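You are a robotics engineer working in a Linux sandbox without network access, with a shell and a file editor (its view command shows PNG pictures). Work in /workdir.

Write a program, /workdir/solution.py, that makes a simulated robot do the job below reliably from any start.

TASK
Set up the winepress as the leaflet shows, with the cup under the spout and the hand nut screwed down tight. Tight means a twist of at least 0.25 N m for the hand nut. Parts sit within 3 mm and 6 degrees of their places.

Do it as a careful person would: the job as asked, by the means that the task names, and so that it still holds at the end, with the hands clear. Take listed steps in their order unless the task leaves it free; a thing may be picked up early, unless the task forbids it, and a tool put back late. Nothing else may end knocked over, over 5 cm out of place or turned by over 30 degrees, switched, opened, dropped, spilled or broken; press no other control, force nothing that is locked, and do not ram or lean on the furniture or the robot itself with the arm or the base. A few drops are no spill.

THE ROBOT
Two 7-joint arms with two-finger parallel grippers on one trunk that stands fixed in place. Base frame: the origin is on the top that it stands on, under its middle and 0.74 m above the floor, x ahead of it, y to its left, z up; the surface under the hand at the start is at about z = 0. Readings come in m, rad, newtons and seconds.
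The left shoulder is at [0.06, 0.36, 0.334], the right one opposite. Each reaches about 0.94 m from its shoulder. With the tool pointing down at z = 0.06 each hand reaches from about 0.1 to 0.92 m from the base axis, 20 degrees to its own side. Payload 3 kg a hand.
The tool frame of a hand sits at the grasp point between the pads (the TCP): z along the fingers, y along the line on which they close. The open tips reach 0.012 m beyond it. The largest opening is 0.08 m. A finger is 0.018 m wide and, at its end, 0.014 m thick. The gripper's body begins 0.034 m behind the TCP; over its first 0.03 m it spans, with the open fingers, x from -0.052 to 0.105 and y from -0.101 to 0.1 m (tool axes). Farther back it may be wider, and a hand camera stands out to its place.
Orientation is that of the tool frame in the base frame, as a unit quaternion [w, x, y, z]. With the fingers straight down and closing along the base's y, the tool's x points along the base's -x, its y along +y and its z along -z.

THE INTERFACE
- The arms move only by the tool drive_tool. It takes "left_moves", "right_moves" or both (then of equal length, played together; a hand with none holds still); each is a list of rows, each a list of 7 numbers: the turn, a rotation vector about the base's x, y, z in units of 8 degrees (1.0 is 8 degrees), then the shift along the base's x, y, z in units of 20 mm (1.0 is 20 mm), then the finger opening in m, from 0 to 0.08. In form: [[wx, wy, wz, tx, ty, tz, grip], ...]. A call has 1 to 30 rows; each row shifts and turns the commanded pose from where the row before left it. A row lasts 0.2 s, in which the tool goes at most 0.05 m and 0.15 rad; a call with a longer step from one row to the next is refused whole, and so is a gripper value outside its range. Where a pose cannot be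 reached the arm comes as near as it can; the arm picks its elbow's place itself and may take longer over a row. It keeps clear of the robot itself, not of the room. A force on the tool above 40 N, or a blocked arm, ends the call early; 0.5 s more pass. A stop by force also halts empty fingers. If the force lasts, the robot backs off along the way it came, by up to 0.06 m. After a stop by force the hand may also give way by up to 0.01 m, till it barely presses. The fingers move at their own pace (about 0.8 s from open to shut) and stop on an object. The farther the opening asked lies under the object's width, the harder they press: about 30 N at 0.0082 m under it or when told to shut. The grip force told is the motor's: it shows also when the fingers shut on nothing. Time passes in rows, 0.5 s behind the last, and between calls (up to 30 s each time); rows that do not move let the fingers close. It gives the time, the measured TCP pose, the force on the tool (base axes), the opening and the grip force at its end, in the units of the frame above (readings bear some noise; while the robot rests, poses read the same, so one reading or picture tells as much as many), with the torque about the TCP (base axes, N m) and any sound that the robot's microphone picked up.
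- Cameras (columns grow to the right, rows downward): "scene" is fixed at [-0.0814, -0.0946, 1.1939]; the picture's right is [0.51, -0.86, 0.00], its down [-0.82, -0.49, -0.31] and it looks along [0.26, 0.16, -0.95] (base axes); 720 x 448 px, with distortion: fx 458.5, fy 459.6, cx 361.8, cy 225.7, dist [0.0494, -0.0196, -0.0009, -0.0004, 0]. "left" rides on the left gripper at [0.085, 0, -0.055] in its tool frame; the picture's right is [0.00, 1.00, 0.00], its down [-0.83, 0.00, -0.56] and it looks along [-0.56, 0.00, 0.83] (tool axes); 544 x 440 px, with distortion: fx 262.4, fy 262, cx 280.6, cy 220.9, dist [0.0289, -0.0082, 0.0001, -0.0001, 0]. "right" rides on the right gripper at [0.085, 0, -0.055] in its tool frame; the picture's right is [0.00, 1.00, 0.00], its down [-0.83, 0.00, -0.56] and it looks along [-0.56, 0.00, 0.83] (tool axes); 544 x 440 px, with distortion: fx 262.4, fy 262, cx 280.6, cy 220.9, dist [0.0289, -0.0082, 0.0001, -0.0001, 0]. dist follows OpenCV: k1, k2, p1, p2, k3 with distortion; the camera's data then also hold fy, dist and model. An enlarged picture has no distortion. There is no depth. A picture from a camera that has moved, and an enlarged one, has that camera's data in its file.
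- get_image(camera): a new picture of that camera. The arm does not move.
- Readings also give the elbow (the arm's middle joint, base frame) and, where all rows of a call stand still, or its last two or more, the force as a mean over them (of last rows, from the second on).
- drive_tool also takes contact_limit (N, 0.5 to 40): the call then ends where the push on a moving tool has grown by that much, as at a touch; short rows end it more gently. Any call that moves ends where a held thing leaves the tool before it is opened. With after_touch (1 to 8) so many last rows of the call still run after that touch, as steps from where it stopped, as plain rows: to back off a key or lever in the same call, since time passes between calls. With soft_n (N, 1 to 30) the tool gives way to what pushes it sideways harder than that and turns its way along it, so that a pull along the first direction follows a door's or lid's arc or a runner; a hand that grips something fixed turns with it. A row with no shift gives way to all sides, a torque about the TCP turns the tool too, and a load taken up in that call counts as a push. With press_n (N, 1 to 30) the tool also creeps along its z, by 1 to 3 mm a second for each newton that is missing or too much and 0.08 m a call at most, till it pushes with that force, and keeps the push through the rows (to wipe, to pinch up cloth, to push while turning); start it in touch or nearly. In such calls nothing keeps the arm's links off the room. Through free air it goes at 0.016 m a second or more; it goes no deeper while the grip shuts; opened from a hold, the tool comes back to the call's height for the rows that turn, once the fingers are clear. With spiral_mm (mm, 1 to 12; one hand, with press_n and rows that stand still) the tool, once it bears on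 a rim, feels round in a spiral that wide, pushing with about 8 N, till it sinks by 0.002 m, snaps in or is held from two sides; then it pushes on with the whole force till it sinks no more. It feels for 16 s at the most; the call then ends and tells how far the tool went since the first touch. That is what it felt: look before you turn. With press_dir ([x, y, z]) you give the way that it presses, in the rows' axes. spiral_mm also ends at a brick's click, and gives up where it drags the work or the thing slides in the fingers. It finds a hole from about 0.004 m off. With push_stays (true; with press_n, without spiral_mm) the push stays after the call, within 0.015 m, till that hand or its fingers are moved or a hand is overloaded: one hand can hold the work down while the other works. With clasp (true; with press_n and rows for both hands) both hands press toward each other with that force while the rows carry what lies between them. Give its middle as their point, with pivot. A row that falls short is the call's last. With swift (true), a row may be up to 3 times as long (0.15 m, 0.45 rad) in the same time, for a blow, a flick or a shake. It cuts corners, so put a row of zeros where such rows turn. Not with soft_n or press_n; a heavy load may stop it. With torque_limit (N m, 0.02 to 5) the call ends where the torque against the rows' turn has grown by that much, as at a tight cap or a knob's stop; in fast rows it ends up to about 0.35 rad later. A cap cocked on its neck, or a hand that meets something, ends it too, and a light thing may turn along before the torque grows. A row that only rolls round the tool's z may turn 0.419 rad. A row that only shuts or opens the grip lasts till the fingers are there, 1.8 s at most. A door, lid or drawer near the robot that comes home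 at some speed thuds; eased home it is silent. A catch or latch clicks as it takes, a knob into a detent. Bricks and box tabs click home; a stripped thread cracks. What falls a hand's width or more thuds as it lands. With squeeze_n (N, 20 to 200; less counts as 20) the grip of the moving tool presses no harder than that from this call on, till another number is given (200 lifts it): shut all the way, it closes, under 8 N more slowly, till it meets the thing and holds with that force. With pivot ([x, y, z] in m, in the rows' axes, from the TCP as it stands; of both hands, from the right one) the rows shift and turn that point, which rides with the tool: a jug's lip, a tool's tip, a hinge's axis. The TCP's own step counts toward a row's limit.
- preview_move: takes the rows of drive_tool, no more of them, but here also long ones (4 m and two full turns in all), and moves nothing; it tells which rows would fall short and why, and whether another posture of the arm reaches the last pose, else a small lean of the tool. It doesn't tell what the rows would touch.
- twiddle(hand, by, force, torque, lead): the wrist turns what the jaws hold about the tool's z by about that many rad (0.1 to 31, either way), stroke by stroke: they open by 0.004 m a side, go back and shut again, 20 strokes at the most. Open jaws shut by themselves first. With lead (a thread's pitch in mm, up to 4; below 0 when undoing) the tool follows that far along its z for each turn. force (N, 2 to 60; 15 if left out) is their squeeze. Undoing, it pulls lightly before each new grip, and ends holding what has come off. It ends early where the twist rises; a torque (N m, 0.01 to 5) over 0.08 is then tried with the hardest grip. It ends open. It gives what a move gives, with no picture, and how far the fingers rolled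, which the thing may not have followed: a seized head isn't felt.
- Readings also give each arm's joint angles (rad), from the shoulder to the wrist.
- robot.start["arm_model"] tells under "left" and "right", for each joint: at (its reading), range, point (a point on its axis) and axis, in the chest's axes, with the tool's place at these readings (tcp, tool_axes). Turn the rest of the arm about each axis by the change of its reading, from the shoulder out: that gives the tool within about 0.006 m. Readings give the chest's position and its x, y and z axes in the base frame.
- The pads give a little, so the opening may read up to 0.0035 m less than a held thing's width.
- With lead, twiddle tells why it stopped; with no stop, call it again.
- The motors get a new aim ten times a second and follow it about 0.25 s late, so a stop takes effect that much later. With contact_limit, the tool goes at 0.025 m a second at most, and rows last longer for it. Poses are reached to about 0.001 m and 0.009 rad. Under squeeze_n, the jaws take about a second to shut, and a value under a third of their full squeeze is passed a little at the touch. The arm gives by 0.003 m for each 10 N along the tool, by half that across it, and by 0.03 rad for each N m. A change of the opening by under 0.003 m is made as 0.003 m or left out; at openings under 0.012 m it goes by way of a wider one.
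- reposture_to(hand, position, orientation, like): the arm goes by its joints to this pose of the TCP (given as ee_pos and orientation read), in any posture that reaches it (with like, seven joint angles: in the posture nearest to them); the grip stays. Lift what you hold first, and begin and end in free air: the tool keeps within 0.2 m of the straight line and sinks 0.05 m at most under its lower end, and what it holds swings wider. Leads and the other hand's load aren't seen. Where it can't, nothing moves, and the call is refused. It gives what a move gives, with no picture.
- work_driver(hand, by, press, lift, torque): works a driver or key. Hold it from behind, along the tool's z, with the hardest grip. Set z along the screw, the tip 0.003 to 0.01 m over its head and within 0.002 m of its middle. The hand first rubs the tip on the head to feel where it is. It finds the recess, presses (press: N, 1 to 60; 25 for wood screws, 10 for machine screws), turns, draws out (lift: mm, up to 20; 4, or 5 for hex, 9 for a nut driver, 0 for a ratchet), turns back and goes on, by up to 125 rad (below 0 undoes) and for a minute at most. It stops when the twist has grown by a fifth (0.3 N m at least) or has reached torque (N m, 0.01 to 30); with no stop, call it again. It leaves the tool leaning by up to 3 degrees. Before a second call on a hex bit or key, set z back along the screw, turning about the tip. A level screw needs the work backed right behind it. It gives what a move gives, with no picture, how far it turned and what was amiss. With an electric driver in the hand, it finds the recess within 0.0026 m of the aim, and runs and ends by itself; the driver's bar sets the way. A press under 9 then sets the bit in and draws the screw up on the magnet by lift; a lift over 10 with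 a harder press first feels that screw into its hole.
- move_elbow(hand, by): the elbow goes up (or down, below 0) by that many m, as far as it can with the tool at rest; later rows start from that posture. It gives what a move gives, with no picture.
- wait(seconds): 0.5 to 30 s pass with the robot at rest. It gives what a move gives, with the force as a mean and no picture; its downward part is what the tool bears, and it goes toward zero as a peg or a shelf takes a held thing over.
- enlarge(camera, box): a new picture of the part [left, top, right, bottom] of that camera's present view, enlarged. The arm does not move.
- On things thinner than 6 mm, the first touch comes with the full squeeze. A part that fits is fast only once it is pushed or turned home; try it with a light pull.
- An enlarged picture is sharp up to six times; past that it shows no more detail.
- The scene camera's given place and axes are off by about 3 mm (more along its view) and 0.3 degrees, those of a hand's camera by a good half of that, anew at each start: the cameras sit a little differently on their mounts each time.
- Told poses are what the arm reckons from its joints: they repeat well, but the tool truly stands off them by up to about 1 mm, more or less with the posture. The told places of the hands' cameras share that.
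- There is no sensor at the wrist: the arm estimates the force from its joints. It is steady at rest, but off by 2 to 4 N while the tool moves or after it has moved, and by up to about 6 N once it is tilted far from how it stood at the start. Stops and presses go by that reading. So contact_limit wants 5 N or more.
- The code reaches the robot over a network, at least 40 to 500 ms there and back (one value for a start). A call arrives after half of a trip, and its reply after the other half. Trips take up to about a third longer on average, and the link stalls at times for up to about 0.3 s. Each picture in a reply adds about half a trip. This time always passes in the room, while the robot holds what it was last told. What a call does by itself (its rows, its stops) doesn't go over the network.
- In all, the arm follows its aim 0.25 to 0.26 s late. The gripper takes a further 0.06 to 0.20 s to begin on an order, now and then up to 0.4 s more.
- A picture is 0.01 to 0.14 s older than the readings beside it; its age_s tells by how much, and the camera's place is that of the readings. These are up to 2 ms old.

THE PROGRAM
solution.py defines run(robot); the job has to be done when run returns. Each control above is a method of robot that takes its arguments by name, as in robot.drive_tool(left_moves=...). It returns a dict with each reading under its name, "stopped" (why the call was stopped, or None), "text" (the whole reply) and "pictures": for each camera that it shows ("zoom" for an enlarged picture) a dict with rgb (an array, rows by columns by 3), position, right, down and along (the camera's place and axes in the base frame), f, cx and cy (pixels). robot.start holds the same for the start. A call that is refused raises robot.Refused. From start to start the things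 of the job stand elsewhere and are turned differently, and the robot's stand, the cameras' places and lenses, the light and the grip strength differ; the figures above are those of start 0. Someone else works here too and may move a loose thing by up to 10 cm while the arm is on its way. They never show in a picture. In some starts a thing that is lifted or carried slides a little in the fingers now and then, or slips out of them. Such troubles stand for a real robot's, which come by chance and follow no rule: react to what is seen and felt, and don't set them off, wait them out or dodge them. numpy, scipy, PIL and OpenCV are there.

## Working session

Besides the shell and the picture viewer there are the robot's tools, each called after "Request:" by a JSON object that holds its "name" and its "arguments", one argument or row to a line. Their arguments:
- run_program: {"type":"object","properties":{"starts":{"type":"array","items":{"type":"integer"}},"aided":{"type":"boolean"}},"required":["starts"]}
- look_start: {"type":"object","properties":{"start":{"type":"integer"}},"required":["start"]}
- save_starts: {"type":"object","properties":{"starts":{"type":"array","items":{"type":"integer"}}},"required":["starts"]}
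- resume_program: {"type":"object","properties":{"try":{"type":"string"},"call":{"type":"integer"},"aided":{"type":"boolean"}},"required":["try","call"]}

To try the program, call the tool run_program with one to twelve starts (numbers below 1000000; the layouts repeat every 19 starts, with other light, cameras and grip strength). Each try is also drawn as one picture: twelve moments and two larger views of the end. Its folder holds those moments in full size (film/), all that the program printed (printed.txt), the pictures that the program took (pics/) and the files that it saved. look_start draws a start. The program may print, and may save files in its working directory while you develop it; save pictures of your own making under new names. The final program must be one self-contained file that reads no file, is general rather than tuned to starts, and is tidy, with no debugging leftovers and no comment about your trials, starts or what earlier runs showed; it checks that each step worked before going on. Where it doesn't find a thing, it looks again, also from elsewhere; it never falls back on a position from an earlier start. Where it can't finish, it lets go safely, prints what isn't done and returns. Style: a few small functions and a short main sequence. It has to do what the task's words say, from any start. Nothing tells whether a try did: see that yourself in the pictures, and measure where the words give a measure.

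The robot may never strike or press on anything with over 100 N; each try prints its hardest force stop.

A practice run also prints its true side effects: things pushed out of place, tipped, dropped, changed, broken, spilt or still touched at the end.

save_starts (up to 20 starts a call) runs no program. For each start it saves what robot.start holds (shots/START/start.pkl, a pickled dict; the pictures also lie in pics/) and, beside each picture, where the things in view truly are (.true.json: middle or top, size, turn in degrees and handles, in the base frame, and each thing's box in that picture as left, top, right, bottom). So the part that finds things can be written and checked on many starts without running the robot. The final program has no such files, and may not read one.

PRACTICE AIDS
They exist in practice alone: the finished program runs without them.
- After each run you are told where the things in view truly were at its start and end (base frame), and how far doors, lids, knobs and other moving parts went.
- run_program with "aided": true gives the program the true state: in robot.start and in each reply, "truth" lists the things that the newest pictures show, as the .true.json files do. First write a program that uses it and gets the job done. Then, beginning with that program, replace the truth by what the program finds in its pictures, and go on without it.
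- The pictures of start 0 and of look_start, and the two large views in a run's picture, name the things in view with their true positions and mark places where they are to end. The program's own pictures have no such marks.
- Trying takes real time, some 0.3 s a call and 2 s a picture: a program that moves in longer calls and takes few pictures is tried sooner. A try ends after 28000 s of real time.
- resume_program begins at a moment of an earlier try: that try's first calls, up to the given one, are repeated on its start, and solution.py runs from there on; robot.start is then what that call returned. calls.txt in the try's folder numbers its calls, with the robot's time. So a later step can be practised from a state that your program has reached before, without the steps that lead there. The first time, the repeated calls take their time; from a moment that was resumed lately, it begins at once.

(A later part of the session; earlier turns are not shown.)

```bash
cd /workdir && cat src/c_find.py src/d_parts.py
```

```text
# ---------------------------------------------------------------- finding things

STANDING = [30 * MM, 30 * MM, 0.3 * MM, 0.1 * DEG, 0.1 * DEG, 20 * DEG]
RAISED = [30 * MM, 30 * MM, 10 * MM, 0.1 * DEG, 0.1 * DEG, 20 * DEG]
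LEANING = [30 * MM, 30 * MM, 10 * MM, 15 * DEG, 15 * DEG, 20 * DEG]
GRID = np.stack(np.meshgrid(np.arange(-0.2, 1.1, 0.004), np.arange(-0.9, 0.9, 0.004), indexing="ij"), -1)


def from_above(picture, image, z):
    """The image's values on GRID at that height; zero where the picture does not reach."""
    pixels = picture.project(np.dstack([GRID, np.full(GRID.shape[:2], z)]))
    return sample(image, pixels) * picture.covers(pixels)


def peaks(values, width, least):
    """The places on GRID where the smoothed values peak, the highest first."""
    smooth = cv2.GaussianBlur(values.astype(np.float32), (0, 0), width / 0.004)
    found = (smooth > least) & (smooth == ndimage.maximum_filter(smooth, 11))
    return GRID[found][np.argsort(-smooth[found])]


def find_wall(pictures):
    """A frame on the table's far edge, where the green wall begins, with x into the wall."""
    green, border, rise = [], [], []
    for picture in pictures:
        wall = cv2.GaussianBlur(from_above(picture, picture.likeness(WALL_COLOUR), 0), (0, 0), 1.5)
        table = ndimage.binary_dilation(from_above(picture, picture.likeness(TABLE_COLOUR), 0) > 0.2, iterations=5)
        slope = np.dstack(np.gradient(wall))
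        steep = table & (np.linalg.norm(slope, axis=-1) > 0.03)
        green.append(GRID[wall > 0.6]), border.append(GRID[steep]), rise.append(slope[steep])
    green, border, rise = (np.concatenate(each) for each in (green, border, rise))
    bounds, best = np.arange(0.3, 1.3, 0.004), (15, None)
    for yaw in np.arange(-80, 80, 0.5) * DEG:
        way = np.array([np.cos(yaw), np.sin(yaw)])
        edge = np.histogram(border @ way, bounds, weights=(rise @ way) * (unit(rise) @ way > 0.9))[0]
        merit = np.convolve(edge, (1, 2, 1), "same") - 0.01 * np.searchsorted(np.sort(green @ way), bounds[1:] - 0.02)
        if merit.max() > best[0]:
            best = merit.max(), flat(yaw=yaw) @ flat(x=bounds[merit.argmax()])
    return best[1]


def find_press(picture):
    for spot in peaks(from_above(picture, picture.likeness(POMACE_COLOUR), 0.14), 0.04, 0.25)[:1]:
        basket = search(picture, Thing(PRESS, flat(*spot)), 0.04, np.arange(0, 18, 3) * DEG, grain=3 * MM)
        basket = fit(picture, basket, STANDING, reach=3 * MM)
        return clearest(fit(picture, Thing(PRESS, basket.pose @ flat(yaw=stave * 18 * DEG)), STANDING)
                        for stave in range(20))
    return Thing(PRESS, flat(), 0.0)


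def find_leaflet(picture, wall, others):
    """It stands along the wall. The score counts edges out of view as missing."""
    best = Thing(LEAFLET, flat(), 0.0)
    for along in np.arange(-1.1, 1.1, 0.08):
        guess = Thing(LEAFLET, wall @ flat(-0.14, along, 0, -90 * DEG))
        if len(picture.edges_of(guess, others)[0]) > 60:
            found = fit(picture, search(picture, guess, 0.06, np.arange(-9, 10, 3) * DEG, others, 6 * MM),
                        STANDING, others, 6 * MM)
            found.score *= len(picture.edges_of(found, others)[0]) / len(LEAFLET.outline(np.array([0, -1, 1]))[0])
            best = clearest([best, found])
    return best


def clearest(things):
    return max(things, key=lambda thing: thing.score)


def refit(picture, thing, reach, swing=0.0, others=()):
    """Finds a standing thing again, within that reach and swing of where it is thought to be."""
    yaws = np.linspace(-swing, swing, 2 * round(swing / (5 * DEG)) + 1)
    return fit(picture, search(picture, thing, reach, yaws, others, max(1.5 * MM, reach / 10)), STANDING, others)


def locate(picture, part, reach, swing, others):
    """Like refit, for a part that may also lie on top of something or lean on it."""
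    found = refit(picture, part, reach, swing, others)
    for slack in (RAISED, LEANING):
        if found.score < 0.85:
            freer = fit(picture, found, slack, others, 5 * MM)
            if freer.score > found.score + 0.08 and apply(freer.pose, part.shape.corners)[:, 2].min() > -1.2 * MM:
                found = freer
    return found


def guesses(picture, kind, known):
    """For each spot on the open table that has the kind's colour, a pose for each way in which it may rest there."""
    table = cv2.erode((picture.likeness(TABLE_COLOUR) > 0.5).astype(np.uint8), np.ones((7, 7)))
    if table.any():
        cv2.fillConvexPoly(table, cv2.convexHull(cv2.findNonZero(table)), 1)
    free = table > cv2.dilate(picture.mask([*picture.blockers, *known]), np.ones((5, 5)))
    tinted, size = from_above(picture, picture.likeness(kind.colour) * free, 0.015), 0.3 * kind.shape.radius
    for spot in peaks(tinted, size, 0.15)[:8]:
        found = [fit(picture, search(picture, guess, 0.012 + size, stance.yaws, known, 2.5 * MM), STANDING, known, 3 * MM)
                 for stance in kind.stances
                 if picture.has_good_view(guess := Thing(kind.shape, flat(*spot) @ stance.pose), known, 0.5)]
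        if found := [guess for guess in found if guess.score > 0.45]:
            yield found


# ---------------------------------------------------------------- the parts and their seats

@dataclass(eq=False)
class Grasp:
    """The hand's pose in a part's frame, the part's width between the pads, and the opening to come in with."""
    pose: np.ndarray
    width: float
    gape: float


def pinch(width, sole, x=0, y=0, yaw=0, spare=24, *, lean=0):
    """A grasp in mm and degrees: the pads' middle over x, y, and the lowest edge of the finger tips at sole."""
    height = sole + 7 * np.cos(lean * DEG) + 9 * abs(np.sin(lean * DEG))
    pose = tool(x * MM, y * MM, height * MM, yaw * DEG, lean * DEG) @ frame((0, 0, -5 * MM))
    return Grasp(pose, width * MM, min(width + spare, 80) * MM)


def resting(shape, turn=(0, 0, 0)):
    """The pose of a shape that is turned like this and rests on the table, its middle over the origin."""
    pose = frame(turn=turn) @ frame(-shape.middle)
    return shifted(pose, -apply(pose, shape.corners)[:, 2].min() * UP)


class Stance:
    """A way for a part to rest on the table.

    turns: in how many turns about the vertical it looks the same (0: in any).
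    pinches: how to take it, told from the table under its middle; each is tried at all the leans.
    tips: the leans from which it can be tipped over by a quarter turn.
    """

    def __init__(self, shape, turns, pinches, leans=(0, 22, 10, 33, 45, 60, -12, -25), turn=(0, 0, 0), tips=()):
        self.pose, self.turns = resting(shape, np.multiply(turn, DEG)), turns
        self.yaws = np.arange(0, 360 / turns, 8) * DEG if turns else [0]
        self.grasps, self.tips = ([pinch(*each, lean=lean) for lean in angles for each in pinches]
                                  for angles in (leans, tips))
        for grasp in self.grasps + self.tips:
            grasp.pose = inverse(self.pose) @ grasp.pose


@dataclass(eq=False)
class Kind:
    """A kind of loose part. Its first stance is upright; each other one is tipped into the one before."""
    name: str
    shape: Shape
    count: int
    colour: tuple
    stances: list
    squeeze: float = 200

    def stance_of(self, pose):
        return max(self.stances, key=lambda stance: stance.pose[2, :3] @ pose[2, :3])

    def same_poses(self, pose):
        stance = self.stance_of(pose)
        count = stance.turns or 18
        return [pose @ inverse(stance.pose) @ flat(yaw=2 * np.pi * i / count) @ stance.pose for i in range(count)]


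PLATES = Kind("pressure plate", PLATE, 1, ((-1.3, -0.02, -0.1), (0.35, 0.05, 0.06)), [Stance(PLATE, 0, [(36, 8.5)])])
NUTS = Kind("hand nut", NUT, 1, ((-0.75, 0.68, -0.02), (0.5, 0.2, 0.1)),
            [Stance(NUT, 6, [(50, 5)]), Stance(NUT, 1, [(57, 14, 0, -4, -90)], turn=(90, 0, 0), tips=(55, 62))])
HALF_BOARDS = Kind("half board", HALF_BOARD, 2, ((-0.2, 0.22, 0.28), (0.22, 0.05, 0.08)),
                   [Stance(HALF_BOARD, 1, [(width, 15.5, 0, -0.9, yaw + back, spare) for back in (0, 180)
                                           for width, yaw, spare in ((14, 0, 24), (38, 90, 13))])])
BLOCKS = Kind("block", BLOCK, 4, ((-0.7, 0.28, 0.2), (0.35, 0.09, 0.14)),
              [Stance(BLOCK, 2, [(20, 7, x) for x in (0, -35, 35)]),
               Stance(BLOCK, 2, [(20, 76, -5)], turn=(0, -90, 0), tips=(-45, -55, -35)),
               Stance(BLOCK, 2, [(26, 2, x) for x in (44, 11, -11)], turn=(90, 0, 0), tips=(45, 55))])
WASHERS = Kind("washer", WASHER, 1, ((-0.2, 0.17, 0.56), (0.4, 0.08, 0.13)),
               [Stance(WASHER, 0, [(36, 1)], (0, 22, 10, 33, 45))])
CUPS = Kind("cup", CUP, 1, ((-0.4, -0.02, -0.09), (0.4, 0.035, 0.045)),
            [Stance(CUP, 0, [(58, 15)]), Stance(CUP, 1, [(58, 18, 3)], turn=(0, 90, 0), tips=(55, 62))], squeeze=20)
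KINDS = {kind.shape: kind for kind in (PLATES, NUTS, HALF_BOARDS, BLOCKS, WASHERS, CUPS)}


@dataclass(eq=False)
class Step:
    """A step of the leaflet.

    seats: where the parts go, in the press's frame (x from the spindle toward the spout).
    grasps: those that leave the hand room at the seat.
    way: offsets from the seat through which the part comes in; it is aligned at the last one.
    play: by how much the fingers open to let go.
    """
    name: str
    kind: Kind
    seats: list
    grasps: list
    way: list
    play: float = 12 * MM


STEPS = [
    Step("cup under the spout", CUPS, [flat(0.1464, 0, 0.012)], [pinch(58, 15, lean=lean) for lean in (22, 33, 45)],
         [(0.03, 0, 0.075), (0.025, 0, 0.004), (0, 0, 0.004)]),
    Step("half boards", HALF_BOARDS, [flat(yaw=yaw) @ flat(y=0.5 * MM, z=0.14) for yaw in (0, np.pi)],
         [pinch(14, 15.2, 12, 33.5, lean=30), pinch(14, 15.2, -12, 33.5, 180, lean=30)],
         [(0, 0.02, 0.125), (0, 0.02, 0.034), (0, 0.0003, 0.032)], 4 * MM),
    Step("lower blocks", BLOCKS, [flat(0.03, 0, 0.154, np.pi / 2), flat(-0.03, 0, 0.154, np.pi / 2)],
         [pinch(20, 17.3, 42), pinch(20, 14, 44, lean=20), pinch(20, 13, 46, lean=40)],
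         [(0, 0, 0.115), (0, 0, 0.024)], 6 * MM),
    Step("upper blocks", BLOCKS, [flat(0, 0.03, 0.172), flat(0, -0.03, 0.172)],
         [pinch(20, 11, 40), pinch(20, 11, 32, lean=20), pinch(20, 11, 25, lean=45)],
         [(0, 0, 0.097), (0, 0, 0.015)], 6 * MM),
    Step("pressure plate", PLATES, [flat(z=0.198)], PLATES.stances[0].grasps[:2], [(0, 0, 0.087), (0, 0, 0.055)]),
    Step("washer", WASHERS, [flat(z=0.219)], WASHERS.stances[0].grasps[:1], [(0, 0, 0.066), (0, 0, 0.034)]),
    Step("hand nut", NUTS, [flat(z=0.238)], NUTS.stances[0].grasps[:2], [(0, 0, 0.05), (0, 0, 0.015)]),
]
NUT_DOWN = flat(z=0.226)
```

```bash
cd /workdir && cat src/e_arm.py src/f_hand.py src/g_bench.py
```

```text
# ---------------------------------------------------------------- the arms

EASY = np.array([0, -0.3, 0, 2.3, 0, 1.2, -0.8])
PARKED = np.array([-0.3, -0.8, 0, 1.45, 0, 2.2, -0.8])
CAMERA = frame((0.085, 0, -0.055), (0, -34.17 * DEG, 0)) @ flat(yaw=np.pi / 2)
HAND_SPHERES = np.array(
    [(0, y, z, 21) for y in range(-82, 83, 20) for z in (-54, -85)]
    + [(-36, 0, -57, 21), (-36, 0, -70, 21), (88, 0, -61, 24), (55, 0, -79, 14), (0, 0, -130, 48), (0, 0, -185, 52),
       (0, 62, -130, 28), (0, -62, -130, 28)]) * MM
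FOREARM_SPHERES = np.array([(300, 0, 66), (230, 0, 62), (165, 35, 52), (115, 72, 38), (65, 82, 42), (0, 75, 60),
                            (0, 0, 58)]) * MM
FINGER_SPHERES = np.array([(3, 7.5, 4.5, 7.5), (-3, 7.5, 4.5, 7.5), (0, 9, -7, 9), (0, 16, -22, 12)]) * MM


def fingers(pose, opening):
    return [Thing(FINGER, pose @ flat(yaw=yaw) @ flat(y=opening / 2)) for yaw in (0, np.pi)]


def backed_off(pose):
    return pose @ frame((0, 0, -0.07))


def aimed(orientation, target, distance):
    """The hand's pose, turned like the one given, that puts the target in the middle of its camera's view."""
    return shifted(orientation, target - apply(orientation @ CAMERA, distance * UP))


class Arm:
    """An arm's kinematics, for many postures at once."""

    def __init__(self, start, hand):
        model, chest = start["arm_model"][hand], np.array(start["chest position"])
        self.at, self.limits = np.array(model["at"]), np.transpose(model["range"])
        self.points, self.axes = model["point"] + chest, unit(np.array(model["axis"], float))
        self.side = np.sign(self.axes[0, 2])
        self.tool = frame(model["tcp"] + chest, Rotation.from_matrix(np.transpose(model["tool_axes"])).as_rotvec())

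    def forward(self, postures):
        """The hand's poses, and each joint's place and axis."""
        turn, shift, points, axes = np.tile(np.eye(3), (len(postures), 1, 1)), 0, [], []
        for point, axis, angle in zip(self.points, self.axes, (postures - self.at).T):
            points.append(turn @ point + shift), axes.append(turn @ axis)
            turn = turn @ Rotation.from_rotvec(angle[:, None] * axis).as_matrix()
            shift = points[-1] - turn @ point
        poses = np.tile(np.eye(4), (len(postures), 1, 1))
        poses[:, :3, :3], poses[:, :3, 3] = turn, shift
        return poses @ self.tool, np.stack(points, 1), np.stack(axes, 1)

    def solve(self, postures, goals, rounds):
        """Postures near the given ones that reach the goals, and by how much they miss them."""
        for left in range(rounds, -1, -1):
            poses, points, axes = self.forward(postures)
            turn = Rotation.from_matrix(goals[:, :3, :3] @ poses[:, :3, :3].transpose(0, 2, 1)).as_rotvec()
            miss = np.c_[goals[:, :3, 3] - poses[:, :3, 3], turn]
            if not left:
                return postures, np.abs(miss).max(1)
            moves = np.concatenate([np.cross(axes, poses[:, None, :3, 3] - points), axes], 2)
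            undo = moves @ np.linalg.inv(moves.transpose(0, 2, 1) @ moves + 1e-4 * np.eye(6))
            low, high = np.maximum(0.4 - np.abs(postures[None] - self.limits[:, None]), 0)
            wish = (low - high) * (left > 4)
            step = wish + (undo @ (miss - (wish[:, None] @ moves)[:, 0])[..., None])[..., 0]
            postures = np.clip(postures + step / np.maximum(1, np.abs(step).max(1, keepdims=True) / 0.3), *self.limits)

    def postures_for(self, goals, swivel):
        """Postures that reach the goals, with the elbow swung aside by about the swivel."""
        reach = goals[:, :2, 3] - self.points[0, :2]
        heading, yaw = np.arctan2(reach[:, 1], reach[:, 0]), np.arctan2(-goals[:, 0, 1], goals[:, 1, 1])
        postures = np.tile(EASY + swivel * np.array([-0.9, 0.4 * swivel, 1, 0, -0.5, 0, 0]), (len(goals), 1))
        postures[:, 0] += self.side * heading
        postures[:, 6] += (self.side * (heading - yaw) - EASY[6] + np.pi) % (2 * np.pi) - np.pi
        return self.solve(np.clip(postures, *self.limits), goals, 24)

    def spheres(self, postures, opening, load=None):
        """Centres and radii of spheres that wrap the arm, its hand and what that carries."""
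        poses, points, axes = self.forward(postures)
        jaw = FINGER_SPHERES + (0, opening / 2, 0, 0)
        parts = [HAND_SPHERES, jaw, jaw * (1, -1, 1, 1)]
        if load:
            parts.append(np.c_[apply(load.pose, load.shape.skin), np.zeros(len(load.shape.skin))])
        hand = np.concatenate(parts)
        upper, elbow, wrist, roll = (points[:, i] for i in (2, 3, 5, 6))
        forearm = axes[:, 4] * np.sign(((wrist - elbow) * axes[:, 4]).sum(1, keepdims=True))
        links = [(upper, 0.068), (roll - 0.107 * poses[:, :3, 2], 0.052)]
        links += [(elbow + side * axes[:, 3], 0.066) for side in (-0.055, 0, 0.055)]
        links += [(wrist - back * forearm + self.side * aside * axes[:, 5], radius)
                  for back, aside, radius in FOREARM_SPHERES]
        centres = np.concatenate([hand[:, :3] @ poses[:, :3, :3].transpose(0, 2, 1) + poses[:, None, :3, 3],
                                  np.stack([centre for centre, _ in links], 1)], 1)
        return centres, np.r_[hand[:, 3], [radius for _, radius in links]]


@dataclass
class Mover:
    """Plans for one arm among obstacles, each given with the berth it wants, and the other arm's spheres."""
    arm: Arm
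    opening: float
    load: Thing
    obstacles: list
    other_arm: tuple

    @cached_property
    def other_arm_tree(self):
        return cKDTree(self.other_arm[0][0])

    def clearance(self, postures, floor):
        centres, radii = self.arm.spheres(postures, self.opening, self.load)
        room = np.full(centres.shape[:2], 0.05)
        radii = np.broadcast_to(radii, room.shape)
        for thing, berth in self.obstacles:
            near = np.linalg.norm(centres - thing.middle, axis=-1) - radii < thing.shape.radius + berth + 0.05
            room[near] = np.minimum(room[near], thing.distance(centres[near]) - radii[near] - berth)
        distance, which = self.other_arm_tree.query(centres, 3)
        room = np.minimum(room, (distance - self.other_arm[1][which]).min(-1) - radii - 0.015)
        return np.minimum(room, 5 * (centres[..., 2] - radii - floor)).min(1)

    def trace(self, postures, ways, floor=-5 * MM):
        """Follows each way in straight lines; gives how comfortable that is, or -inf where it cannot be done."""
        trail, worst = [postures], 0
        for a, b in zip(ways.transpose(1, 0, 2, 3), ways.transpose(1, 0, 2, 3)[1:]):
            count = int(np.linalg.norm((b - a)[:, :3, 3], axis=1).max() / 0.04) + 1
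            for share in np.arange(1, count + 1) / count:
                goals = b.copy()
                goals[:, :3, 3] = (a + share * (b - a))[:, :3, 3]
                postures, miss = self.arm.solve(postures, goals, 3)
                trail.append(postures)
                worst = np.maximum(worst, miss)
        trail = np.array(trail)
        slack = np.minimum(trail - self.arm.limits[0] - (0, 0, 0, 0.35, 0, 0, 0), self.arm.limits[1] - trail).min((0, 2))
        able = (worst < MM) & (slack > 0.04)
        room = np.full(len(ways), -1.0)
        if able.any():
            room[able] = self.clearance(trail[:, able].reshape(-1, 7), floor).reshape(len(trail), -1).min(0)
        comfort = np.minimum(slack / 0.3, 1) + np.minimum(room / 0.015, 1) - 0.1 * np.abs(trail[-1][:, [2, 4]]).sum(1)
        return np.where(able & (room > 0), comfort, -np.inf)

    def rate(self, ways):
        """For each way, the comfort of the best posture to begin it in, and that posture."""
        ways = np.array(ways)
        comforts, starts = np.full(len(ways), -np.inf), np.zeros((len(ways), 7))
        for swivel in (0, 0.7, -0.7, 1.5, -1.5):
            postures, miss = self.arm.postures_for(ways[:, 0], swivel)
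            tried = np.flatnonzero((miss < MM) & (comforts < 1.5))
            if len(tried):
                comfort = self.trace(postures[tried], ways[tried])
                better = tried[comfort > comforts[tried]]
                comforts[tried], starts[better] = np.maximum(comforts[tried], comfort), postures[better]
        return comforts, starts

    def strain(self, a, b, floor, least_room):
        """The cost of going from one posture to another: for passing close to things, and for carrying high."""
        postures = np.linspace(a, b, 33)
        room, places = self.clearance(postures, floor), self.arm.forward(postures)[0][:, :3, 3]
        if room.min() < least_room:
            return np.inf
        toll = np.maximum(1 - room / 0.03, 0) + places[:, 2] * bool(self.load)
        return 15 * toll @ np.linalg.norm(np.gradient(places, axis=0), axis=1)

    def waypoints(self, start, goal):
        """The start, the goal, and postures to go by: backed off, raised to several levels, and folded up."""
        seeds = np.array([start, goal, (start + goal) / 2])
        poses = self.arm.forward(seeds)[0]
        heights, nodes = poses[:, 2, 3], [seeds[:2], self.arm.solve(seeds, backed_off(poses), 12)[0]]
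        for rise, level in ((0.02, heights[:2].max()), (0.04, 0.12), (0.07, 0.2), (0.1, 0.33), (0.15, 0.45)):
            raised = poses.copy()
            raised[:, 2, 3] = np.maximum(heights + rise, level)
            nodes.append(self.arm.solve(seeds, raised, 12)[0])
        return np.concatenate([*nodes, [np.r_[seed[0], PARKED[1:6], seed[6]] for seed in seeds], [PARKED, EASY]])

    def route(self, start, goal, floor):
        """Postures to go through, joint by joint, from the start to the goal; None if there is no free route."""
        nodes = self.waypoints(start, goal)
        least_room = np.full(len(nodes), 8 * MM)
        least_room[:2] = np.minimum(8 * MM, self.clearance(nodes[:2], floor) - 2 * MM)
        cost, checked = 0.4 + np.abs(nodes[:, None] - nodes).max(-1), set()
        while True:
            length, before = shortest_path(cost, return_predecessors=True, indices=0)
            if np.isinf(length[1]):
                return None
            route = [1]
            while route[0] != 0:
                route.insert(0, before[route[0]])
            if not (fresh := set(zip(route, route[1:])) - checked):
                return nodes[route[1:]]
            for a, b in fresh:
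                cost[b, a] = cost[a, b] = cost[a, b] + self.strain(nodes[a], nodes[b], floor, least_room[[a, b]].min())
                checked |= {(a, b), (b, a)}


# ---------------------------------------------------------------- the robot's controls

class Trouble(Exception):
    """Something did not go as planned; the message tells what."""


class Stuck(Exception):
    """Trying again will not help."""


class Hand:
    """An arm with its gripper and camera.

    load: what it holds, in the tool's frame. way_out: the poses that lead from where it is back into free air.
    mount: how its camera sits off its told place. drift: how the pose reading is off the camera's steadier one.
    """

    def __init__(self, robot, name):
        self.robot, self.name, self.arm = robot, name, Arm(robot.start, name)
        self.readings, self.lens = dict(robot.start), robot.start["pictures"][name]
        self.opening, self.load, self.way_out = 0.08, None, []
        self.mount, self.drift = np.eye(4), np.eye(4)
        self.attempt, self.failures = None, []

    def call(self, control, **arguments):
        """Runs a control; gives why it was stopped, or None."""
        try:
            self.readings.update(getattr(self.robot, control)(**arguments))
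        except self.robot.Refused as refusal:
            raise Trouble(f"{control} was refused: {refusal}") from None
        stopped = self.readings["stopped"]
        if self.load and ("left the tool" in (stopped or "") or self.is_empty):
            raise Trouble(f"the {KINDS[self.load.shape].name} slipped out of the {self.name} hand")
        return stopped

    def reading(self, name):
        return np.array(self.readings[f"{self.name}_{name}"])

    @property
    def posture(self):
        return self.reading("joint angles")

    @property
    def pose(self):
        turn = Rotation.from_quat(np.roll(self.reading("orientation"), -1)).as_rotvec()
        return frame(self.reading("ee_pos"), turn) @ self.drift

    @property
    def is_empty(self):
        return self.reading("grip_width") < 4 * MM

    @property
    def held(self):
        return Thing(self.load.shape, self.pose @ self.load.pose)

    def drive(self, goal, **guards):
        """Goes straight to the goal, slowing down toward it."""
        turn, shift = turn_between(self.pose, goal), (goal - self.pose)[:3, 3]
        count = min(int(max(np.linalg.norm(shift) / 0.012, np.linalg.norm(turn) / 0.045)) + 3, 30)
        rows = [[*(share * turn / (8 * DEG)).tolist(), *(share * shift / 0.02).tolist(), self.opening]
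                for share in -np.diff(np.linspace(1, 0, count + 1) ** 2.5)]
        return self.call("drive_tool", **{f"{self.name}_moves": rows}, **guards)

    def feel(self, goal):
        """Goes toward the goal till it is there or touches something; gives the distance left."""
        for _ in range(4):
            before = self.pose
            if not self.drive(goal, contact_limit=8) or gap(before, self.pose) < 1.5 * MM:
                break
        return gap(self.pose, goal)

    def grip(self, opening, **limits):
        self.opening = float(min(opening, 0.08))
        self.call("drive_tool", **{f"{self.name}_moves": [[0, 0, 0, 0, 0, 0, self.opening]]}, **limits)

    def jump(self, posture):
        goal, self.drift = self.arm.forward(posture[None])[0][0], np.eye(4)
        return self.call("reposture_to", hand=self.name, position=goal[:3, 3].tolist(), like=posture.tolist(),
                         orientation=np.roll(Rotation.from_matrix(goal[:3, :3]).as_quat(), 1).tolist())

    def picture(self, thing=None):
        """The camera's whole view, or the part of it around the thing."""
        size = np.array(np.shape(self.lens["rgb"])[1::-1])
        middle, half = size / 2, size / 2
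        if thing:
            pixels = Picture(self.lens, self.pose @ CAMERA).project(apply(thing.pose, thing.shape.corners))
            low, high = np.clip(pixels.min(0), 0, size), np.clip(pixels.max(0), 0, size)
            half = half * np.clip(1.35 * ((high - low) / size).max(), 0.2, 1)
            middle = np.clip((low + high) / 2, half, size - half)
        self.call("enlarge", camera=self.name, box=np.r_[middle - half, middle + half].round().astype(int).tolist())
        data = self.readings["pictures"]["zoom"]
        self.drift = self.drift @ inverse(self.pose) @ camera_pose(data) @ inverse(CAMERA)
        return Picture(data, camera_pose(data) @ self.mount, fingers(self.pose, self.reading("grip_width")))


# ---------------------------------------------------------------- planning and getting about

LIFT = 0.06
BASE_BERTH = 0.112


class Bench:
    """The two hands, and what is known to stand where."""

    def __init__(self, robot):
        self.hands = [Hand(robot, name) for name in HANDS]
        self.wall = self.press = self.leaflet = None
        self.loose, self.seated, self.last_seen = [], [], []
        self.fixed = [Thing(POLE, flat())] + [Thing(ARM_BASE, flat(*hand.arm.points[0, :2])) for hand in self.hands]

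    def other(self, hand):
        return self.hands[hand is self.hands[0]]

    def things(self, but=None):
        known = [*self.fixed, self.press, self.leaflet, *self.loose, *self.seated]
        return [thing for thing in known if thing and thing is not but]

    def lacks(self, kind):
        return sum(part.shape is kind.shape for part in self.loose + self.seated) < kind.count

    def mover(self, hand, opening, load=None, but=None, at_seat=False, other_posture=PARKED):
        """A planner for the hand. At a seat it may come close to the press and to the parts on it."""
        obstacles = [(Thing(WALL, self.wall), 0.03)] + [(thing, 2 * MM) for thing in self.fixed]
        obstacles += [(part, 4 * MM) for part in self.loose + self.seated * (not at_seat) if part is not but]
        if self.press:
            obstacles.append((Thing(PRESS_BULK, self.press.pose), 0 if at_seat else 4 * MM))
        if self.leaflet:
            obstacles.append((Thing(LEAFLET_BULK, self.leaflet.pose), 0.008))
        return Mover(hand.arm, opening, load, obstacles, self.other(hand).arm.spheres(other_posture[None], 0.08))

    @property
    def floor(self):
        """The height above which fast moves meet nothing unknown."""
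        return 0.048 if self.press and self.leaflet else 0.29


@dataclass
class Choice:
    """A hand, the posture that it begins in, the poses it goes through, and how it holds a part that is at the pose."""
    comfort: float = -np.inf
    hand: Hand = None
    posture: np.ndarray = None
    way: list = None
    pose: np.ndarray = None
    grasp: Grasp = None

    def __bool__(self):
        return bool(np.isfinite(self.comfort))


def best(choices):
    return max(choices, key=lambda choice: choice.comfort, default=Choice())


def choices(hand, mover, ways, poses, grasp=None):
    """One choice for each way. A hand counts for less after a failure, the more so near the same posture."""
    comforts, postures = mover.rate(ways)
    for failed in hand.failures:
        comforts -= np.where(np.abs(postures - failed).max(1) < 0.3, 1, 0.12)
    return [Choice(comfort, hand, *each, grasp) for comfort, *each in zip(comforts, postures, ways, poses)]


def lifts_for(bench, part):
    """Ways to lift a part, as offsets; one that lies close to an arm's base is first drawn away from it."""
    skin, others = apply(part.pose, part.shape.skin), bench.things(but=part)

    def berth(shift):
        return min(np.linalg.norm((skin + shift - hand.arm.points[0])[:, :2], axis=1).min() for hand in bench.hands)

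    if berth(0) > BASE_BERTH:
        return [[LIFT * UP]]
    rays = ([circle(radius, 8, count=13)[i] for radius in range(10, 80, 10)] for i in range(12))
    shifts = (next(shift for shift in ray if berth(shift) > BASE_BERTH)
              for ray in rays if berth(ray[0]) > berth(0) and berth(ray[-1]) > BASE_BERTH)
    return [[shift, shift + LIFT * UP] for shift in shifts
            if min(other.distance(skin + shift).min() for other in others) > 4 * MM]


def ways_to_take(bench, hand, grasp, poses, part=None):
    poses, lifts = zip(*product(poses, part and lifts_for(bench, part) or [[LIFT * UP]]))
    ways = [[backed_off(at), at, *(shifted(at, offset) for offset in lift)] for at, lift in zip(np.array(poses) @ grasp.pose, lifts)]
    return choices(hand, bench.mover(hand, grasp.gape, but=part), ways, poses, grasp)


def way_to_take(bench, hand, grasp, part):
    return best(ways_to_take(bench, hand, grasp, KINDS[part.shape].same_poses(part.pose), part))


def way_to_seat(bench, hand, grasp, step, seat, part=None, misplaced=None):
    """The way on to the seat; or, for a part that lies misplaced there, the same way backward."""
    seat, grasp = bench.press.pose @ seat, Grasp(grasp.pose, grasp.width, grasp.width + step.play)
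    poses = step.kind.same_poses(misplaced.pose if misplaced else seat)
    ways = [[shifted(at, seat[:3, :3] @ offset) for offset in step.way] + [at, backed_off(at)]
            for at in np.array(poses) @ grasp.pose]
    mover = bench.mover(hand, grasp.gape, but=misplaced or part, at_seat=True)
    return best(choices(hand, mover, [way[::-1] for way in ways] if misplaced else ways, poses, grasp))


def ways_to_view(bench, hand, target, distance, leans):
    poses = [aimed(tool(0, 0, 0, yaw * DEG, lean * DEG), target, distance)
             for yaw in range(0, 360, 20) for lean in leans]
    return choices(hand, bench.mover(hand, 0.08), [[pose] for pose in poses], poses)


def travel(bench, hand, posture):
    """Takes the hand through free air to the posture."""
    mover = bench.mover(hand, hand.reading("grip_width"), hand.load, other_posture=bench.other(hand).posture)
    route = mover.route(hand.posture, posture, bench.floor)
    if route is None:
        raise Trouble(f"no free route for the {hand.name} arm")
    for a, b in zip([hand.posture, *route], route):
        count = int(np.abs(b - a)[:6].max() / 1.1) + 1
        for share in np.arange(1, count + 1) / count:
            if stopped := hand.jump(a + share * (b - a)):
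                raise Trouble(stopped)


def park(bench, hand):
    if np.abs(hand.posture - PARKED).max() > 0.1:
        travel(bench, hand, PARKED)


def go(bench, choice):
    """Brings the chosen hand to its posture, with the other one out of the way; an empty one opens for its grasp."""
    if not choice:
        raise Trouble("out of reach")
    hand = choice.hand
    hand.attempt, gape = choice.posture, choice.grasp and not hand.load and choice.grasp.gape
    park(bench, bench.other(hand))
    if gape and gape < hand.opening:
        hand.grip(gape)
    travel(bench, hand, choice.posture)
    if gape and gape > hand.opening:
        hand.grip(gape)
    hand.call("wait", seconds=0.5)
```

```bash
cd /workdir && cat src/h_look.py src/i_work.py
```

```text
# ---------------------------------------------------------------- looking around

SPOTS = [(0.36, 0.28), (0.36, -0.28), (0.15, 0), (0.58, -0.05), (0.55, -0.45), (0.2, -0.5), (0.58, 0.3), (0.25, 0.55)]
FREE = [4 * MM] * 3 + [1 * DEG] * 3


def tour(bench, spots):
    """Takes a camera over each spot in turn, first looking straight down and then aslant; yields its hand."""
    for lean, (x, y) in product((34, 5), spots):
        hand = bench.hands[bool(y < 0)]
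        try:
            go(bench, best(ways_to_view(bench, hand, np.array([x, y, 0]), 0.5, [lean])))
        except Trouble:
            continue
        yield hand


def note_fixtures(bench, picture):
    if not bench.press and (press := find_press(picture)).score > 0.58:
        bench.press = press
    if not bench.leaflet and (leaflet := find_leaflet(picture, bench.wall, bench.things())).score > 0.48:
        bench.leaflet = leaflet
    return bench.press and bench.leaflet


def get_bearings(bench):
    """Finds the wall before anything moves, then parks the arms and finds the press and the leaflet."""
    for swing in (0, 0.3, -0.6, 0.3):
        for hand in bench.hands * bool(swing):
            hand.drive(hand.pose @ flat(yaw=swing))
        pictures = [hand.picture() for hand in bench.hands]
        if (wall := find_wall(pictures)) is not None:
            bench.wall = wall
            break
    else:
        raise Trouble("the wall was not found")
    for hand in bench.hands * 2:
        with suppress(Trouble):
            park(bench, hand)
    views = chain(pictures, (hand.picture() for hand in tour(bench, SPOTS)))
    if not any(note_fixtures(bench, picture) for picture in views):
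        raise Trouble("the press or the leaflet was not found")


def sightings_of_press(bench, hand):
    """Pictures of the press from four sides, each with where it seems to stand."""
    views = [view for view in ways_to_view(bench, hand, apply(bench.press.pose, 0.13 * UP), 0.32, (8, 45))
             if view.comfort > 1.2]
    sightings, taken = [], [best(views).pose]
    while views and len(sightings) < 4:
        view = views.pop(np.argmax([min(np.linalg.norm(turn_between(view.pose, pose)) for pose in taken)
                                    for view in views]))
        with suppress(Trouble):
            go(bench, view)
            picture = hand.picture(bench.press)
            press = fit(picture, refit(picture, bench.press, 0.012), FREE)
            if press.score > 0.55:
                sightings.append((picture, press)), taken.append(view.pose)
    return sightings


def calibrate(bench):
    """Finds how the cameras truly sit on the hands, and with that where the press truly stands."""
    sightings = [sightings_of_press(bench, hand) for hand in bench.hands]
    if sum(map(len, sightings)) < 3:
        raise Trouble("the press could not be seen well")
    spread = np.r_[0.02, 0.02, 0.05, ([2 * MM] * 3 + [0.25 * DEG] * 3) * 2]

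    def poses(values):
        x, y, yaw, *mounts = values * spread
        return bench.press.pose @ flat(x, y, 0, yaw), [frame(*mount) for mount in np.reshape(mounts, (2, 2, 3))]

    def misses(values):
        press, mounts = poses(values)
        return np.r_[values, np.ravel([
            (picture.project(apply(picture.pose @ inverse(picture.pose @ mount) @ press, PRESS.skin))
             - picture.project(apply(seen.pose, PRESS.skin))) / picture.pixels_per_metre(seen.middle) / (2 * MM)
            for mount, each in zip(mounts, sightings) for picture, seen in each])]

    bench.press.pose, mounts = poses(least_squares(misses, np.zeros(15), loss="soft_l1").x)
    for hand, mount in zip(bench.hands, mounts):
        hand.mount = mount


def scan(bench, hand):
    """Adds the missing parts that the hand's camera sees, each borne out by an enlarged picture."""
    wide = hand.picture()
    for kind in filter(bench.lacks, KINDS.values()):
        found = []
        for alike in guesses(wide, kind, bench.things()):
            picture = hand.picture(clearest(alike))
            found.append(clearest(locate(picture, guess, 5 * MM, 5 * DEG, bench.things()) for guess in alike))
        for part in sorted(found, key=lambda part: -part.score):
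            if part.score > 0.68 and bench.lacks(kind) and all(
                    other.distance(part.middle[None])[0] > 5 * MM for other in bench.loose):
                bench.loose.append(part)


def survey(bench, kinds):
    """Looks around, first where a part was last seen, till all parts of these kinds are accounted for."""
    if any(map(bench.lacks, kinds)):
        for hand in tour(bench, [*bench.last_seen, *SPOTS]):
            scan(bench, hand)
            if not any(map(bench.lacks, kinds)):
                break


# ---------------------------------------------------------------- handling the parts

HELD = [5 * MM, 5 * MM, 1 * MM, 0.5 * DEG, 0.5 * DEG, 0.7 * DEG]
KNOWN = [1.5 * MM, 1.5 * MM, 1 * MM, 0.15 * DEG, 0.15 * DEG, 0.5 * DEG]
SEATED = [3 * MM, 3 * MM, 1 * MM, 0.7 * DEG, 0.7 * DEG, 5 * DEG]
TWIST = 0.45
PADS = frame(turn=(np.pi / 2, 0, 0))


def reach(hand, goal, slack=3 * MM):
    if (left := hand.feel(goal)) > slack:
        raise Trouble(f"the {hand.name} hand stopped {left / MM:.0f} mm short")


def venture(hand, goal):
    """Goes to a goal in close quarters, and notes the way back."""
    hand.way_out.insert(0, hand.pose)
    reach(hand, goal)


def withdraw(hand):
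    while hand.way_out:
        reach(hand, hand.way_out[0], 0.01)
        del hand.way_out[0]


def look_at_load(bench, hand):
    """Measures how the load sits between the pads, where it may have slid or swung."""
    shape, picture = hand.load.shape, hand.picture(hand.held).relative_to(hand.pose @ PADS)
    others = [Thing(PRESS, inverse(hand.pose @ PADS) @ bench.press.pose)]
    before = inverse(PADS) @ hand.load.pose

    def sought(pose, reach):
        return search(picture, Thing(shape, pose), reach, others=others, grain=max(0.8 * MM, reach / 8))

    same = clearest(fit(picture, sought(flat(z=aside) @ before, 4 * MM), HELD, others) for aside in (0, -2 * MM, 2 * MM))
    if same.score < 0.8:
        swung = sorted((sought(flat(yaw=swing * DEG) @ before, 0.012) for swing in range(-30, 31, 3)),
                       key=lambda thing: thing.score)
        swung = clearest(fit(picture, each, HELD[:5] + [3 * DEG], others) for each in swung[-3:])
        same = swung if swung.score > same.score + 0.1 else same
    if same.score < 0.45:
        raise Trouble(f"the {KINDS[shape].name} does not show in the hand")
    hand.load = Thing(shape, PADS @ same.pose, same.score)


def look_at_press(bench, hand):
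    """The press's pose as the hand's camera sees it from where it is."""
    picture = hand.picture()
    press = fit(picture, bench.press, KNOWN, bench.seated + ([hand.held] if hand.load else []))
    return (press if press.score > 0.45 else bench.press).pose


def pick(bench, choice, part):
    hand, grasp, kind = choice.hand, choice.grasp, KINDS[part.shape]
    go(bench, choice)
    bench.loose.remove(part)
    bench.last_seen = [part.middle[:2]]
    seen = locate(hand.picture(part), Thing(part.shape, choice.pose), 0.018, 10 * DEG, bench.things())
    if seen.score < 0.55:
        raise Trouble(f"the {kind.name} is no longer where it was")
    if not kind.stance_of(seen.pose).turns:
        seen.pose = seen.pose @ flat(yaw=yaw_of(choice.pose) - yaw_of(seen.pose))
    at = seen.pose @ grasp.pose
    venture(hand, at @ frame((0, 0, -0.045)))
    venture(hand, at)
    hand.grip(0, squeeze_n=kind.squeeze)
    if abs(hand.reading("grip_width") - grasp.width) > 4 * MM:
        hand.grip(grasp.gape)
        raise Trouble(f"the fingers did not close on the {kind.name}")
    hand.load = Thing(part.shape, inverse(grasp.pose))
    hand.way_out = [shifted(at, (pose - choice.way[1])[:3, 3]) for pose in choice.way[2:]]
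    withdraw(hand)
    if kind is WASHERS and abs(seen.pose[2, 3] - 8 * MM) < 3 * MM:
        bench.fixed.append(Thing(PEG_REST, flat(*seen.middle[:2])))
    look_at_load(bench, hand)


def lower(hand, pose, slack=4.5 * MM):
    """Brings the load down on to the pose, and a little farther if nothing bears it there."""
    goal = pose @ inverse(hand.load.pose)
    hand.way_out.insert(0, hand.pose)
    hand.feel(shifted(goal, -2 * MM * UP))
    if (left := (hand.pose - goal)[2, 3]) > slack:
        raise Trouble(f"the {KINDS[hand.load.shape].name} was stopped {left / MM:.0f} mm too high")


def let_go(hand, play):
    hand.grip(hand.reading("grip_width") + play)
    hand.load, hand.way_out = None, [backed_off(hand.pose)]
    withdraw(hand)


def hold_of(hand):
    return Grasp(inverse(hand.load.pose), float(hand.reading("grip_width")), 0.08)


def align(bench, hand, wanted):
    """Steers the load to a pose told in the press's frame, by sight of both; gives the press's pose as seen."""
    for _ in range(4):
        look_at_load(bench, hand)
        press = look_at_press(bench, hand)
        goal = press @ wanted @ inverse(hand.load.pose)
        if gap(hand.held.pose, press @ wanted) < 0.8 * MM and np.linalg.norm(turn_between(goal, hand.pose)) < DEG:
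            break
        reach(hand, goal)
    return press


def place(bench, choice, step, seat):
    hand = choice.hand
    go(bench, choice)
    target = inverse(bench.press.pose) @ choice.pose
    stops = [shifted(target, seat[:3, :3] @ offset) for offset in step.way]
    for stop in stops[1:]:
        look_at_load(bench, hand)
        venture(hand, bench.press.pose @ stop @ inverse(hand.load.pose))
    lower(hand, align(bench, hand, stops[-1]) @ target)
    let_go(hand, step.play)
    check_seat(bench, hand, Thing(step.kind.shape, target))


def check_seat(bench, hand, wanted, least_score=0.45):
    """Books the part as seated if it shows at the wanted pose on the press, or as loose if it shows near it."""
    wanted = Thing(wanted.shape, look_at_press(bench, hand) @ wanted.pose)
    picture, others = hand.picture(wanted), [bench.press, *bench.seated]
    part = fit(picture, search(picture, wanted, 3 * MM, others=others, grain=0.8 * MM), SEATED, others)
    if part.score < 0.7:
        guesses = (search(picture, Thing(wanted.shape, shifted(wanted.pose, high * MM * UP)), 0.012,
                          np.arange(-10, 11, 5) * DEG, others) for high in (0, 3, 6))
        aside = clearest(fit(picture, guess, [5 * MM] * 3 + [5 * DEG] * 3, others) for guess in guesses)
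        part = aside if aside.score > part.score + 0.1 else part
    off, turn = np.linalg.norm(part.middle - wanted.middle), np.linalg.norm(turn_between(part.pose, wanted.pose))
    if part.score < least_score:
        raise Trouble(f"the {KINDS[part.shape].name} does not show on its seat")
    if off > 2.3 * MM or turn > 4.5 * DEG:
        bench.loose.append(part)
        raise Trouble(f"the {KINDS[part.shape].name} is {off / MM:.1f} mm and {turn / DEG:.0f} degrees off its seat")
    bench.seated.append(part)


def is_filled(bench, step, seat):
    """Takes a camera to a free view of the seat, and looks whether a part sits right on it."""
    part = Thing(step.kind.shape, bench.press.pose @ seat)
    views = [view for hand in bench.hands for view in ways_to_view(bench, hand, part.middle, 0.22, (8, 30)) if view]
    for view in views:
        view.comfort -= 4 * bench.press.hides((view.pose @ CAMERA)[:3, 3], apply(part.pose, part.shape.skin), -MM).mean()
    try:
        go(bench, view := best(views))
        check_seat(bench, view.hand, Thing(part.shape, seat), 0.6)
    except Trouble:
        return False
    return True


def free_poses(bench, shape, rest):
    """Poses like the given one on open table, well away from everything."""
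    spots = np.array([(x, y, 0.01) for x in np.arange(0.24, 0.66, 0.05) for y in np.arange(-0.4, 0.41, 0.05)])
    things = [Thing(WALL, bench.wall), Thing(LEAFLET_BULK, bench.leaflet.pose), *bench.things()]
    spots = spots[np.min([thing.distance(spots) for thing in things], axis=0) > shape.radius + 0.035]
    return [flat(x, y, 0, yaw * DEG) @ rest for x, y, _ in spots[::len(spots) // 24 + 1] for yaw in range(0, 360, 30)]


def set_down(bench, hand, stance=None, holds=()):
    """Puts the load on the table in that stance, if possible where one of the holds (a hand and its grasp) can take it.

    A load that has swung too far to be levelled is put down with one edge first.
    """
    kind, hold, up = KINDS[hand.load.shape], hold_of(hand), hand.held.pose[2, :3]
    hold.gape, stance = hold.width + 0.012, stance or kind.stance_of(hand.held.pose)
    for share in (0, 0.5, 1):
        turn = Rotation.align_vectors(UP, share * up + (1 - share) * stance.pose[2, :3])[0].as_rotvec()
        poses = free_poses(bench, kind.shape, resting(kind.shape, turn) if share else stance.pose)
        if ways := list(filter(None, ways_to_take(bench, hand, hold, poses))):
            break
    else:
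        raise Trouble(f"no room to put the {kind.name} down")
    later = [[way.comfort for way in ways_to_take(bench, *each, [way.pose for way in ways])] for each in holds]
    for way, comfort in zip(ways, np.max(later + [[-2] * len(ways)], axis=0)):
        way.comfort += comfort - 2 * gap(way.way[-1], hand.pose)
    choice = best(ways)
    choice.posture = hand.arm.solve(choice.posture[None], choice.way[-1][None], 8)[0][0]
    go(bench, choice)
    with suppress(Trouble):
        look_at_load(bench, hand)
    hand.feel(shifted(choice.pose @ inverse(hand.load.pose), 0.02 * UP))
    lower(hand, choice.pose, np.inf)
    bench.loose.append(Thing(kind.shape, choice.pose))
    let_go(hand, 0.012)


def shift_part(bench, parts, holds):
    """Tips a toppled part toward upright; or moves a part to where it can be tipped, or taken with one of the holds."""
    options = []
    for part in parts:
        stances, stance = KINDS[part.shape].stances, KINDS[part.shape].stance_of(part.pose)
        for grasps, goal, gain in ((stance.tips, stances[stances.index(stance) - 1], 1), (stance.grasps, stance, 0)):
            choice = best(way_to_take(bench, hand, grasp, part) for hand, grasp in product(bench.hands, grasps))
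            options.append((choice.comfort + gain, choice, part, goal))
    _, choice, part, goal = max(options, key=lambda option: option[0])
    pick(bench, choice, part)
    set_down(bench, choice.hand, goal, list(product(bench.hands, goal.tips)) or holds)


def fetch(bench, step, seats):
    """Picks up the handiest part; or moves an awkward one so that it can be taken well."""
    kind = step.kind
    parts = [part for part in bench.loose if part.shape is kind.shape]
    if not parts:
        raise Stuck(f"no {kind.name} was found")
    upright = [part for part in parts if kind.stance_of(part.pose) is kind.stances[0]]
    for part, seat in product(upright, seats):
        if np.linalg.norm(part.middle - apply(bench.press.pose @ seat, part.shape.middle)) < 0.02:
            return pick(bench, best(way_to_seat(bench, hand, grasp, step, seat, misplaced=part)
                                    for hand in bench.hands for grasp in step.grasps), part)
    options, holds = [], []
    for hand, grasp in product(bench.hands, step.grasps):
        if seating := best(way_to_seat(bench, hand, grasp, step, seat, parts[0]) for seat in seats):
            holds.append((hand, grasp))
            options += [(seating.comfort, way_to_take(bench, hand, grasp, part), part) for part in upright]
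    if not holds:
        raise Trouble("the seat is out of reach")
    if options := [option for option in options if option[1].comfort > -0.2]:
        return pick(bench, *max(options, key=lambda option: option[0] + option[1].comfort)[1:])
    shift_part(bench, parts, holds)


def deliver(bench, hand, step, seats):
    """Seats the hand's load and strikes that seat off the list; puts the load down if it is held too awkwardly."""
    ways = [way_to_seat(bench, hand, hold_of(hand), step, seat) for seat in seats]
    which = np.argmax([way.comfort for way in ways])
    if ways[which].comfort < -0.5:
        return set_down(bench, hand)
    place(bench, ways[which], step, seats[which])
    del seats[which]


def recover(bench):
    """Backs the hands out of whatever they were doing; frees one that is not sure of its load."""
    for hand in bench.hands:
        load, hand.load = hand.load, None
        if load:
            hand.grip(0)
            if hand.is_empty:
                bench.last_seen, hand.attempt = [hand.pose[:2, 3]], None
            else:
                hand.load = load
        if hand.attempt is not None:
            hand.failures.append(hand.attempt)
        with suppress(Trouble):
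            withdraw(hand)
        hand.attempt, hand.way_out = None, []
        if hand.load:
            try:
                look_at_load(bench, hand)
            except Trouble:
                with suppress(Trouble):
                    set_down(bench, hand)


def persist(bench, name, action, tries):
    """Repeats the action, recovering from its troubles, till it tells that it is done."""
    for hand in bench.hands:
        hand.attempt, hand.failures = None, []
    for _ in range(tries):
        try:
            if action():
                return
        except Trouble as trouble:
            print(f"{name}: {trouble}")
            recover(bench)
    raise Stuck(f"{name}: too many tries")


def do_step(bench, step):
    seats = list(step.seats)

    def advance():
        if holding := [hand for hand in bench.hands if hand.load]:
            deliver(bench, holding[0], step, seats)
        else:
            survey(bench, [step.kind])
            seats[:] = [seat for seat in seats if not (bench.lacks(step.kind) and is_filled(bench, step, seat))]
            if seats:
                fetch(bench, step, seats)
        return not seats

    persist(bench, step.name, advance, 8 + 8 * len(seats))


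def check_cup(bench):
    """Makes sure that the cup is still under the spout before anything is pressed."""
    step = STEPS[0]
    bench.seated = [part for part in bench.seated if part.shape is not CUP]
    if not is_filled(bench, step, step.seats[0]):
        do_step(bench, step)


def tighten(bench):
    """Screws the hand nut down till the twist is reached, and checks that it has come down on the washer."""
    nut, grasp = next(part for part in bench.seated if part.shape is NUT), NUTS.stances[0].grasps[0]
    poses = NUTS.same_poses(flat(*nut.pose[:3, 3], yaw_of(nut.pose)))
    ways = [way for hand in bench.hands for way in choices(
        hand, bench.mover(hand, grasp.gape, at_seat=True), [[backed_off(at), at] for at in poses @ grasp.pose], poses, grasp)]
    for way in filter(None, ways):
        way.comfort -= 0.3 * abs(way.posture[6] - EASY[6])
    choice = best(ways)
    hand = choice.hand
    go(bench, choice)
    seen = fit(hand.picture(nut), Thing(NUT, choice.pose), SEATED, bench.things(but=nut))
    venture(hand, flat(*seen.pose[:3, 3], yaw_of(seen.pose)) @ grasp.pose)
    for _ in range(6):
        if stopped := hand.call("twiddle", hand=hand.name, by=31, force=15, torque=TWIST, lead=2):
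            break
    hand.opening, hand.way_out = 0.08, [backed_off(hand.pose)]
    withdraw(hand)
    down = look_at_press(bench, hand) @ NUT_DOWN
    picture, others = hand.picture(nut), bench.things(but=nut)
    seen = clearest(fit(picture, search(picture, Thing(NUT, shifted(down, high * MM * UP)), 2 * MM,
                                        np.arange(0, 60, 4) * DEG, others), SEATED, others) for high in range(0, 13, 3))
    nut.pose = seen.pose
    if seen.score < 0.5 or gap(seen.pose, down) > 2.5 * MM:
        raise Trouble("the nut has not come down on the washer")
    if "rose to the torque" not in (stopped or ""):
        raise Trouble("the twist was not reached")
    return True


def stand_down(bench):
    """Puts down whatever is still held, and takes the hands clear."""
    for hand in bench.hands:
        if hand.load:
            try:
                set_down(bench, hand)
            except Trouble:
                with suppress(Trouble):
                    hand.feel(shifted(hand.pose, -hand.pose[2, 3] * UP))
                    let_go(hand, 0.012)
    for hand in bench.hands * 2 * (bench.wall is not None):
        with suppress(Trouble):
            park(bench, hand)


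def run(robot):
    bench, to_do = Bench(robot), [step.name for step in STEPS] + ["tightening"]
    try:
        get_bearings(bench)
        calibrate(bench)
        survey(bench, KINDS.values())
        for step in STEPS:
            do_step(bench, step)
            del to_do[0]
        check_cup(bench)
        persist(bench, to_do[0], lambda: tighten(bench), 4)
    except (Trouble, Stuck) as reason:
        print(f"Not done: {', '.join(to_do)} ({reason})")
    stand_down(bench)
```

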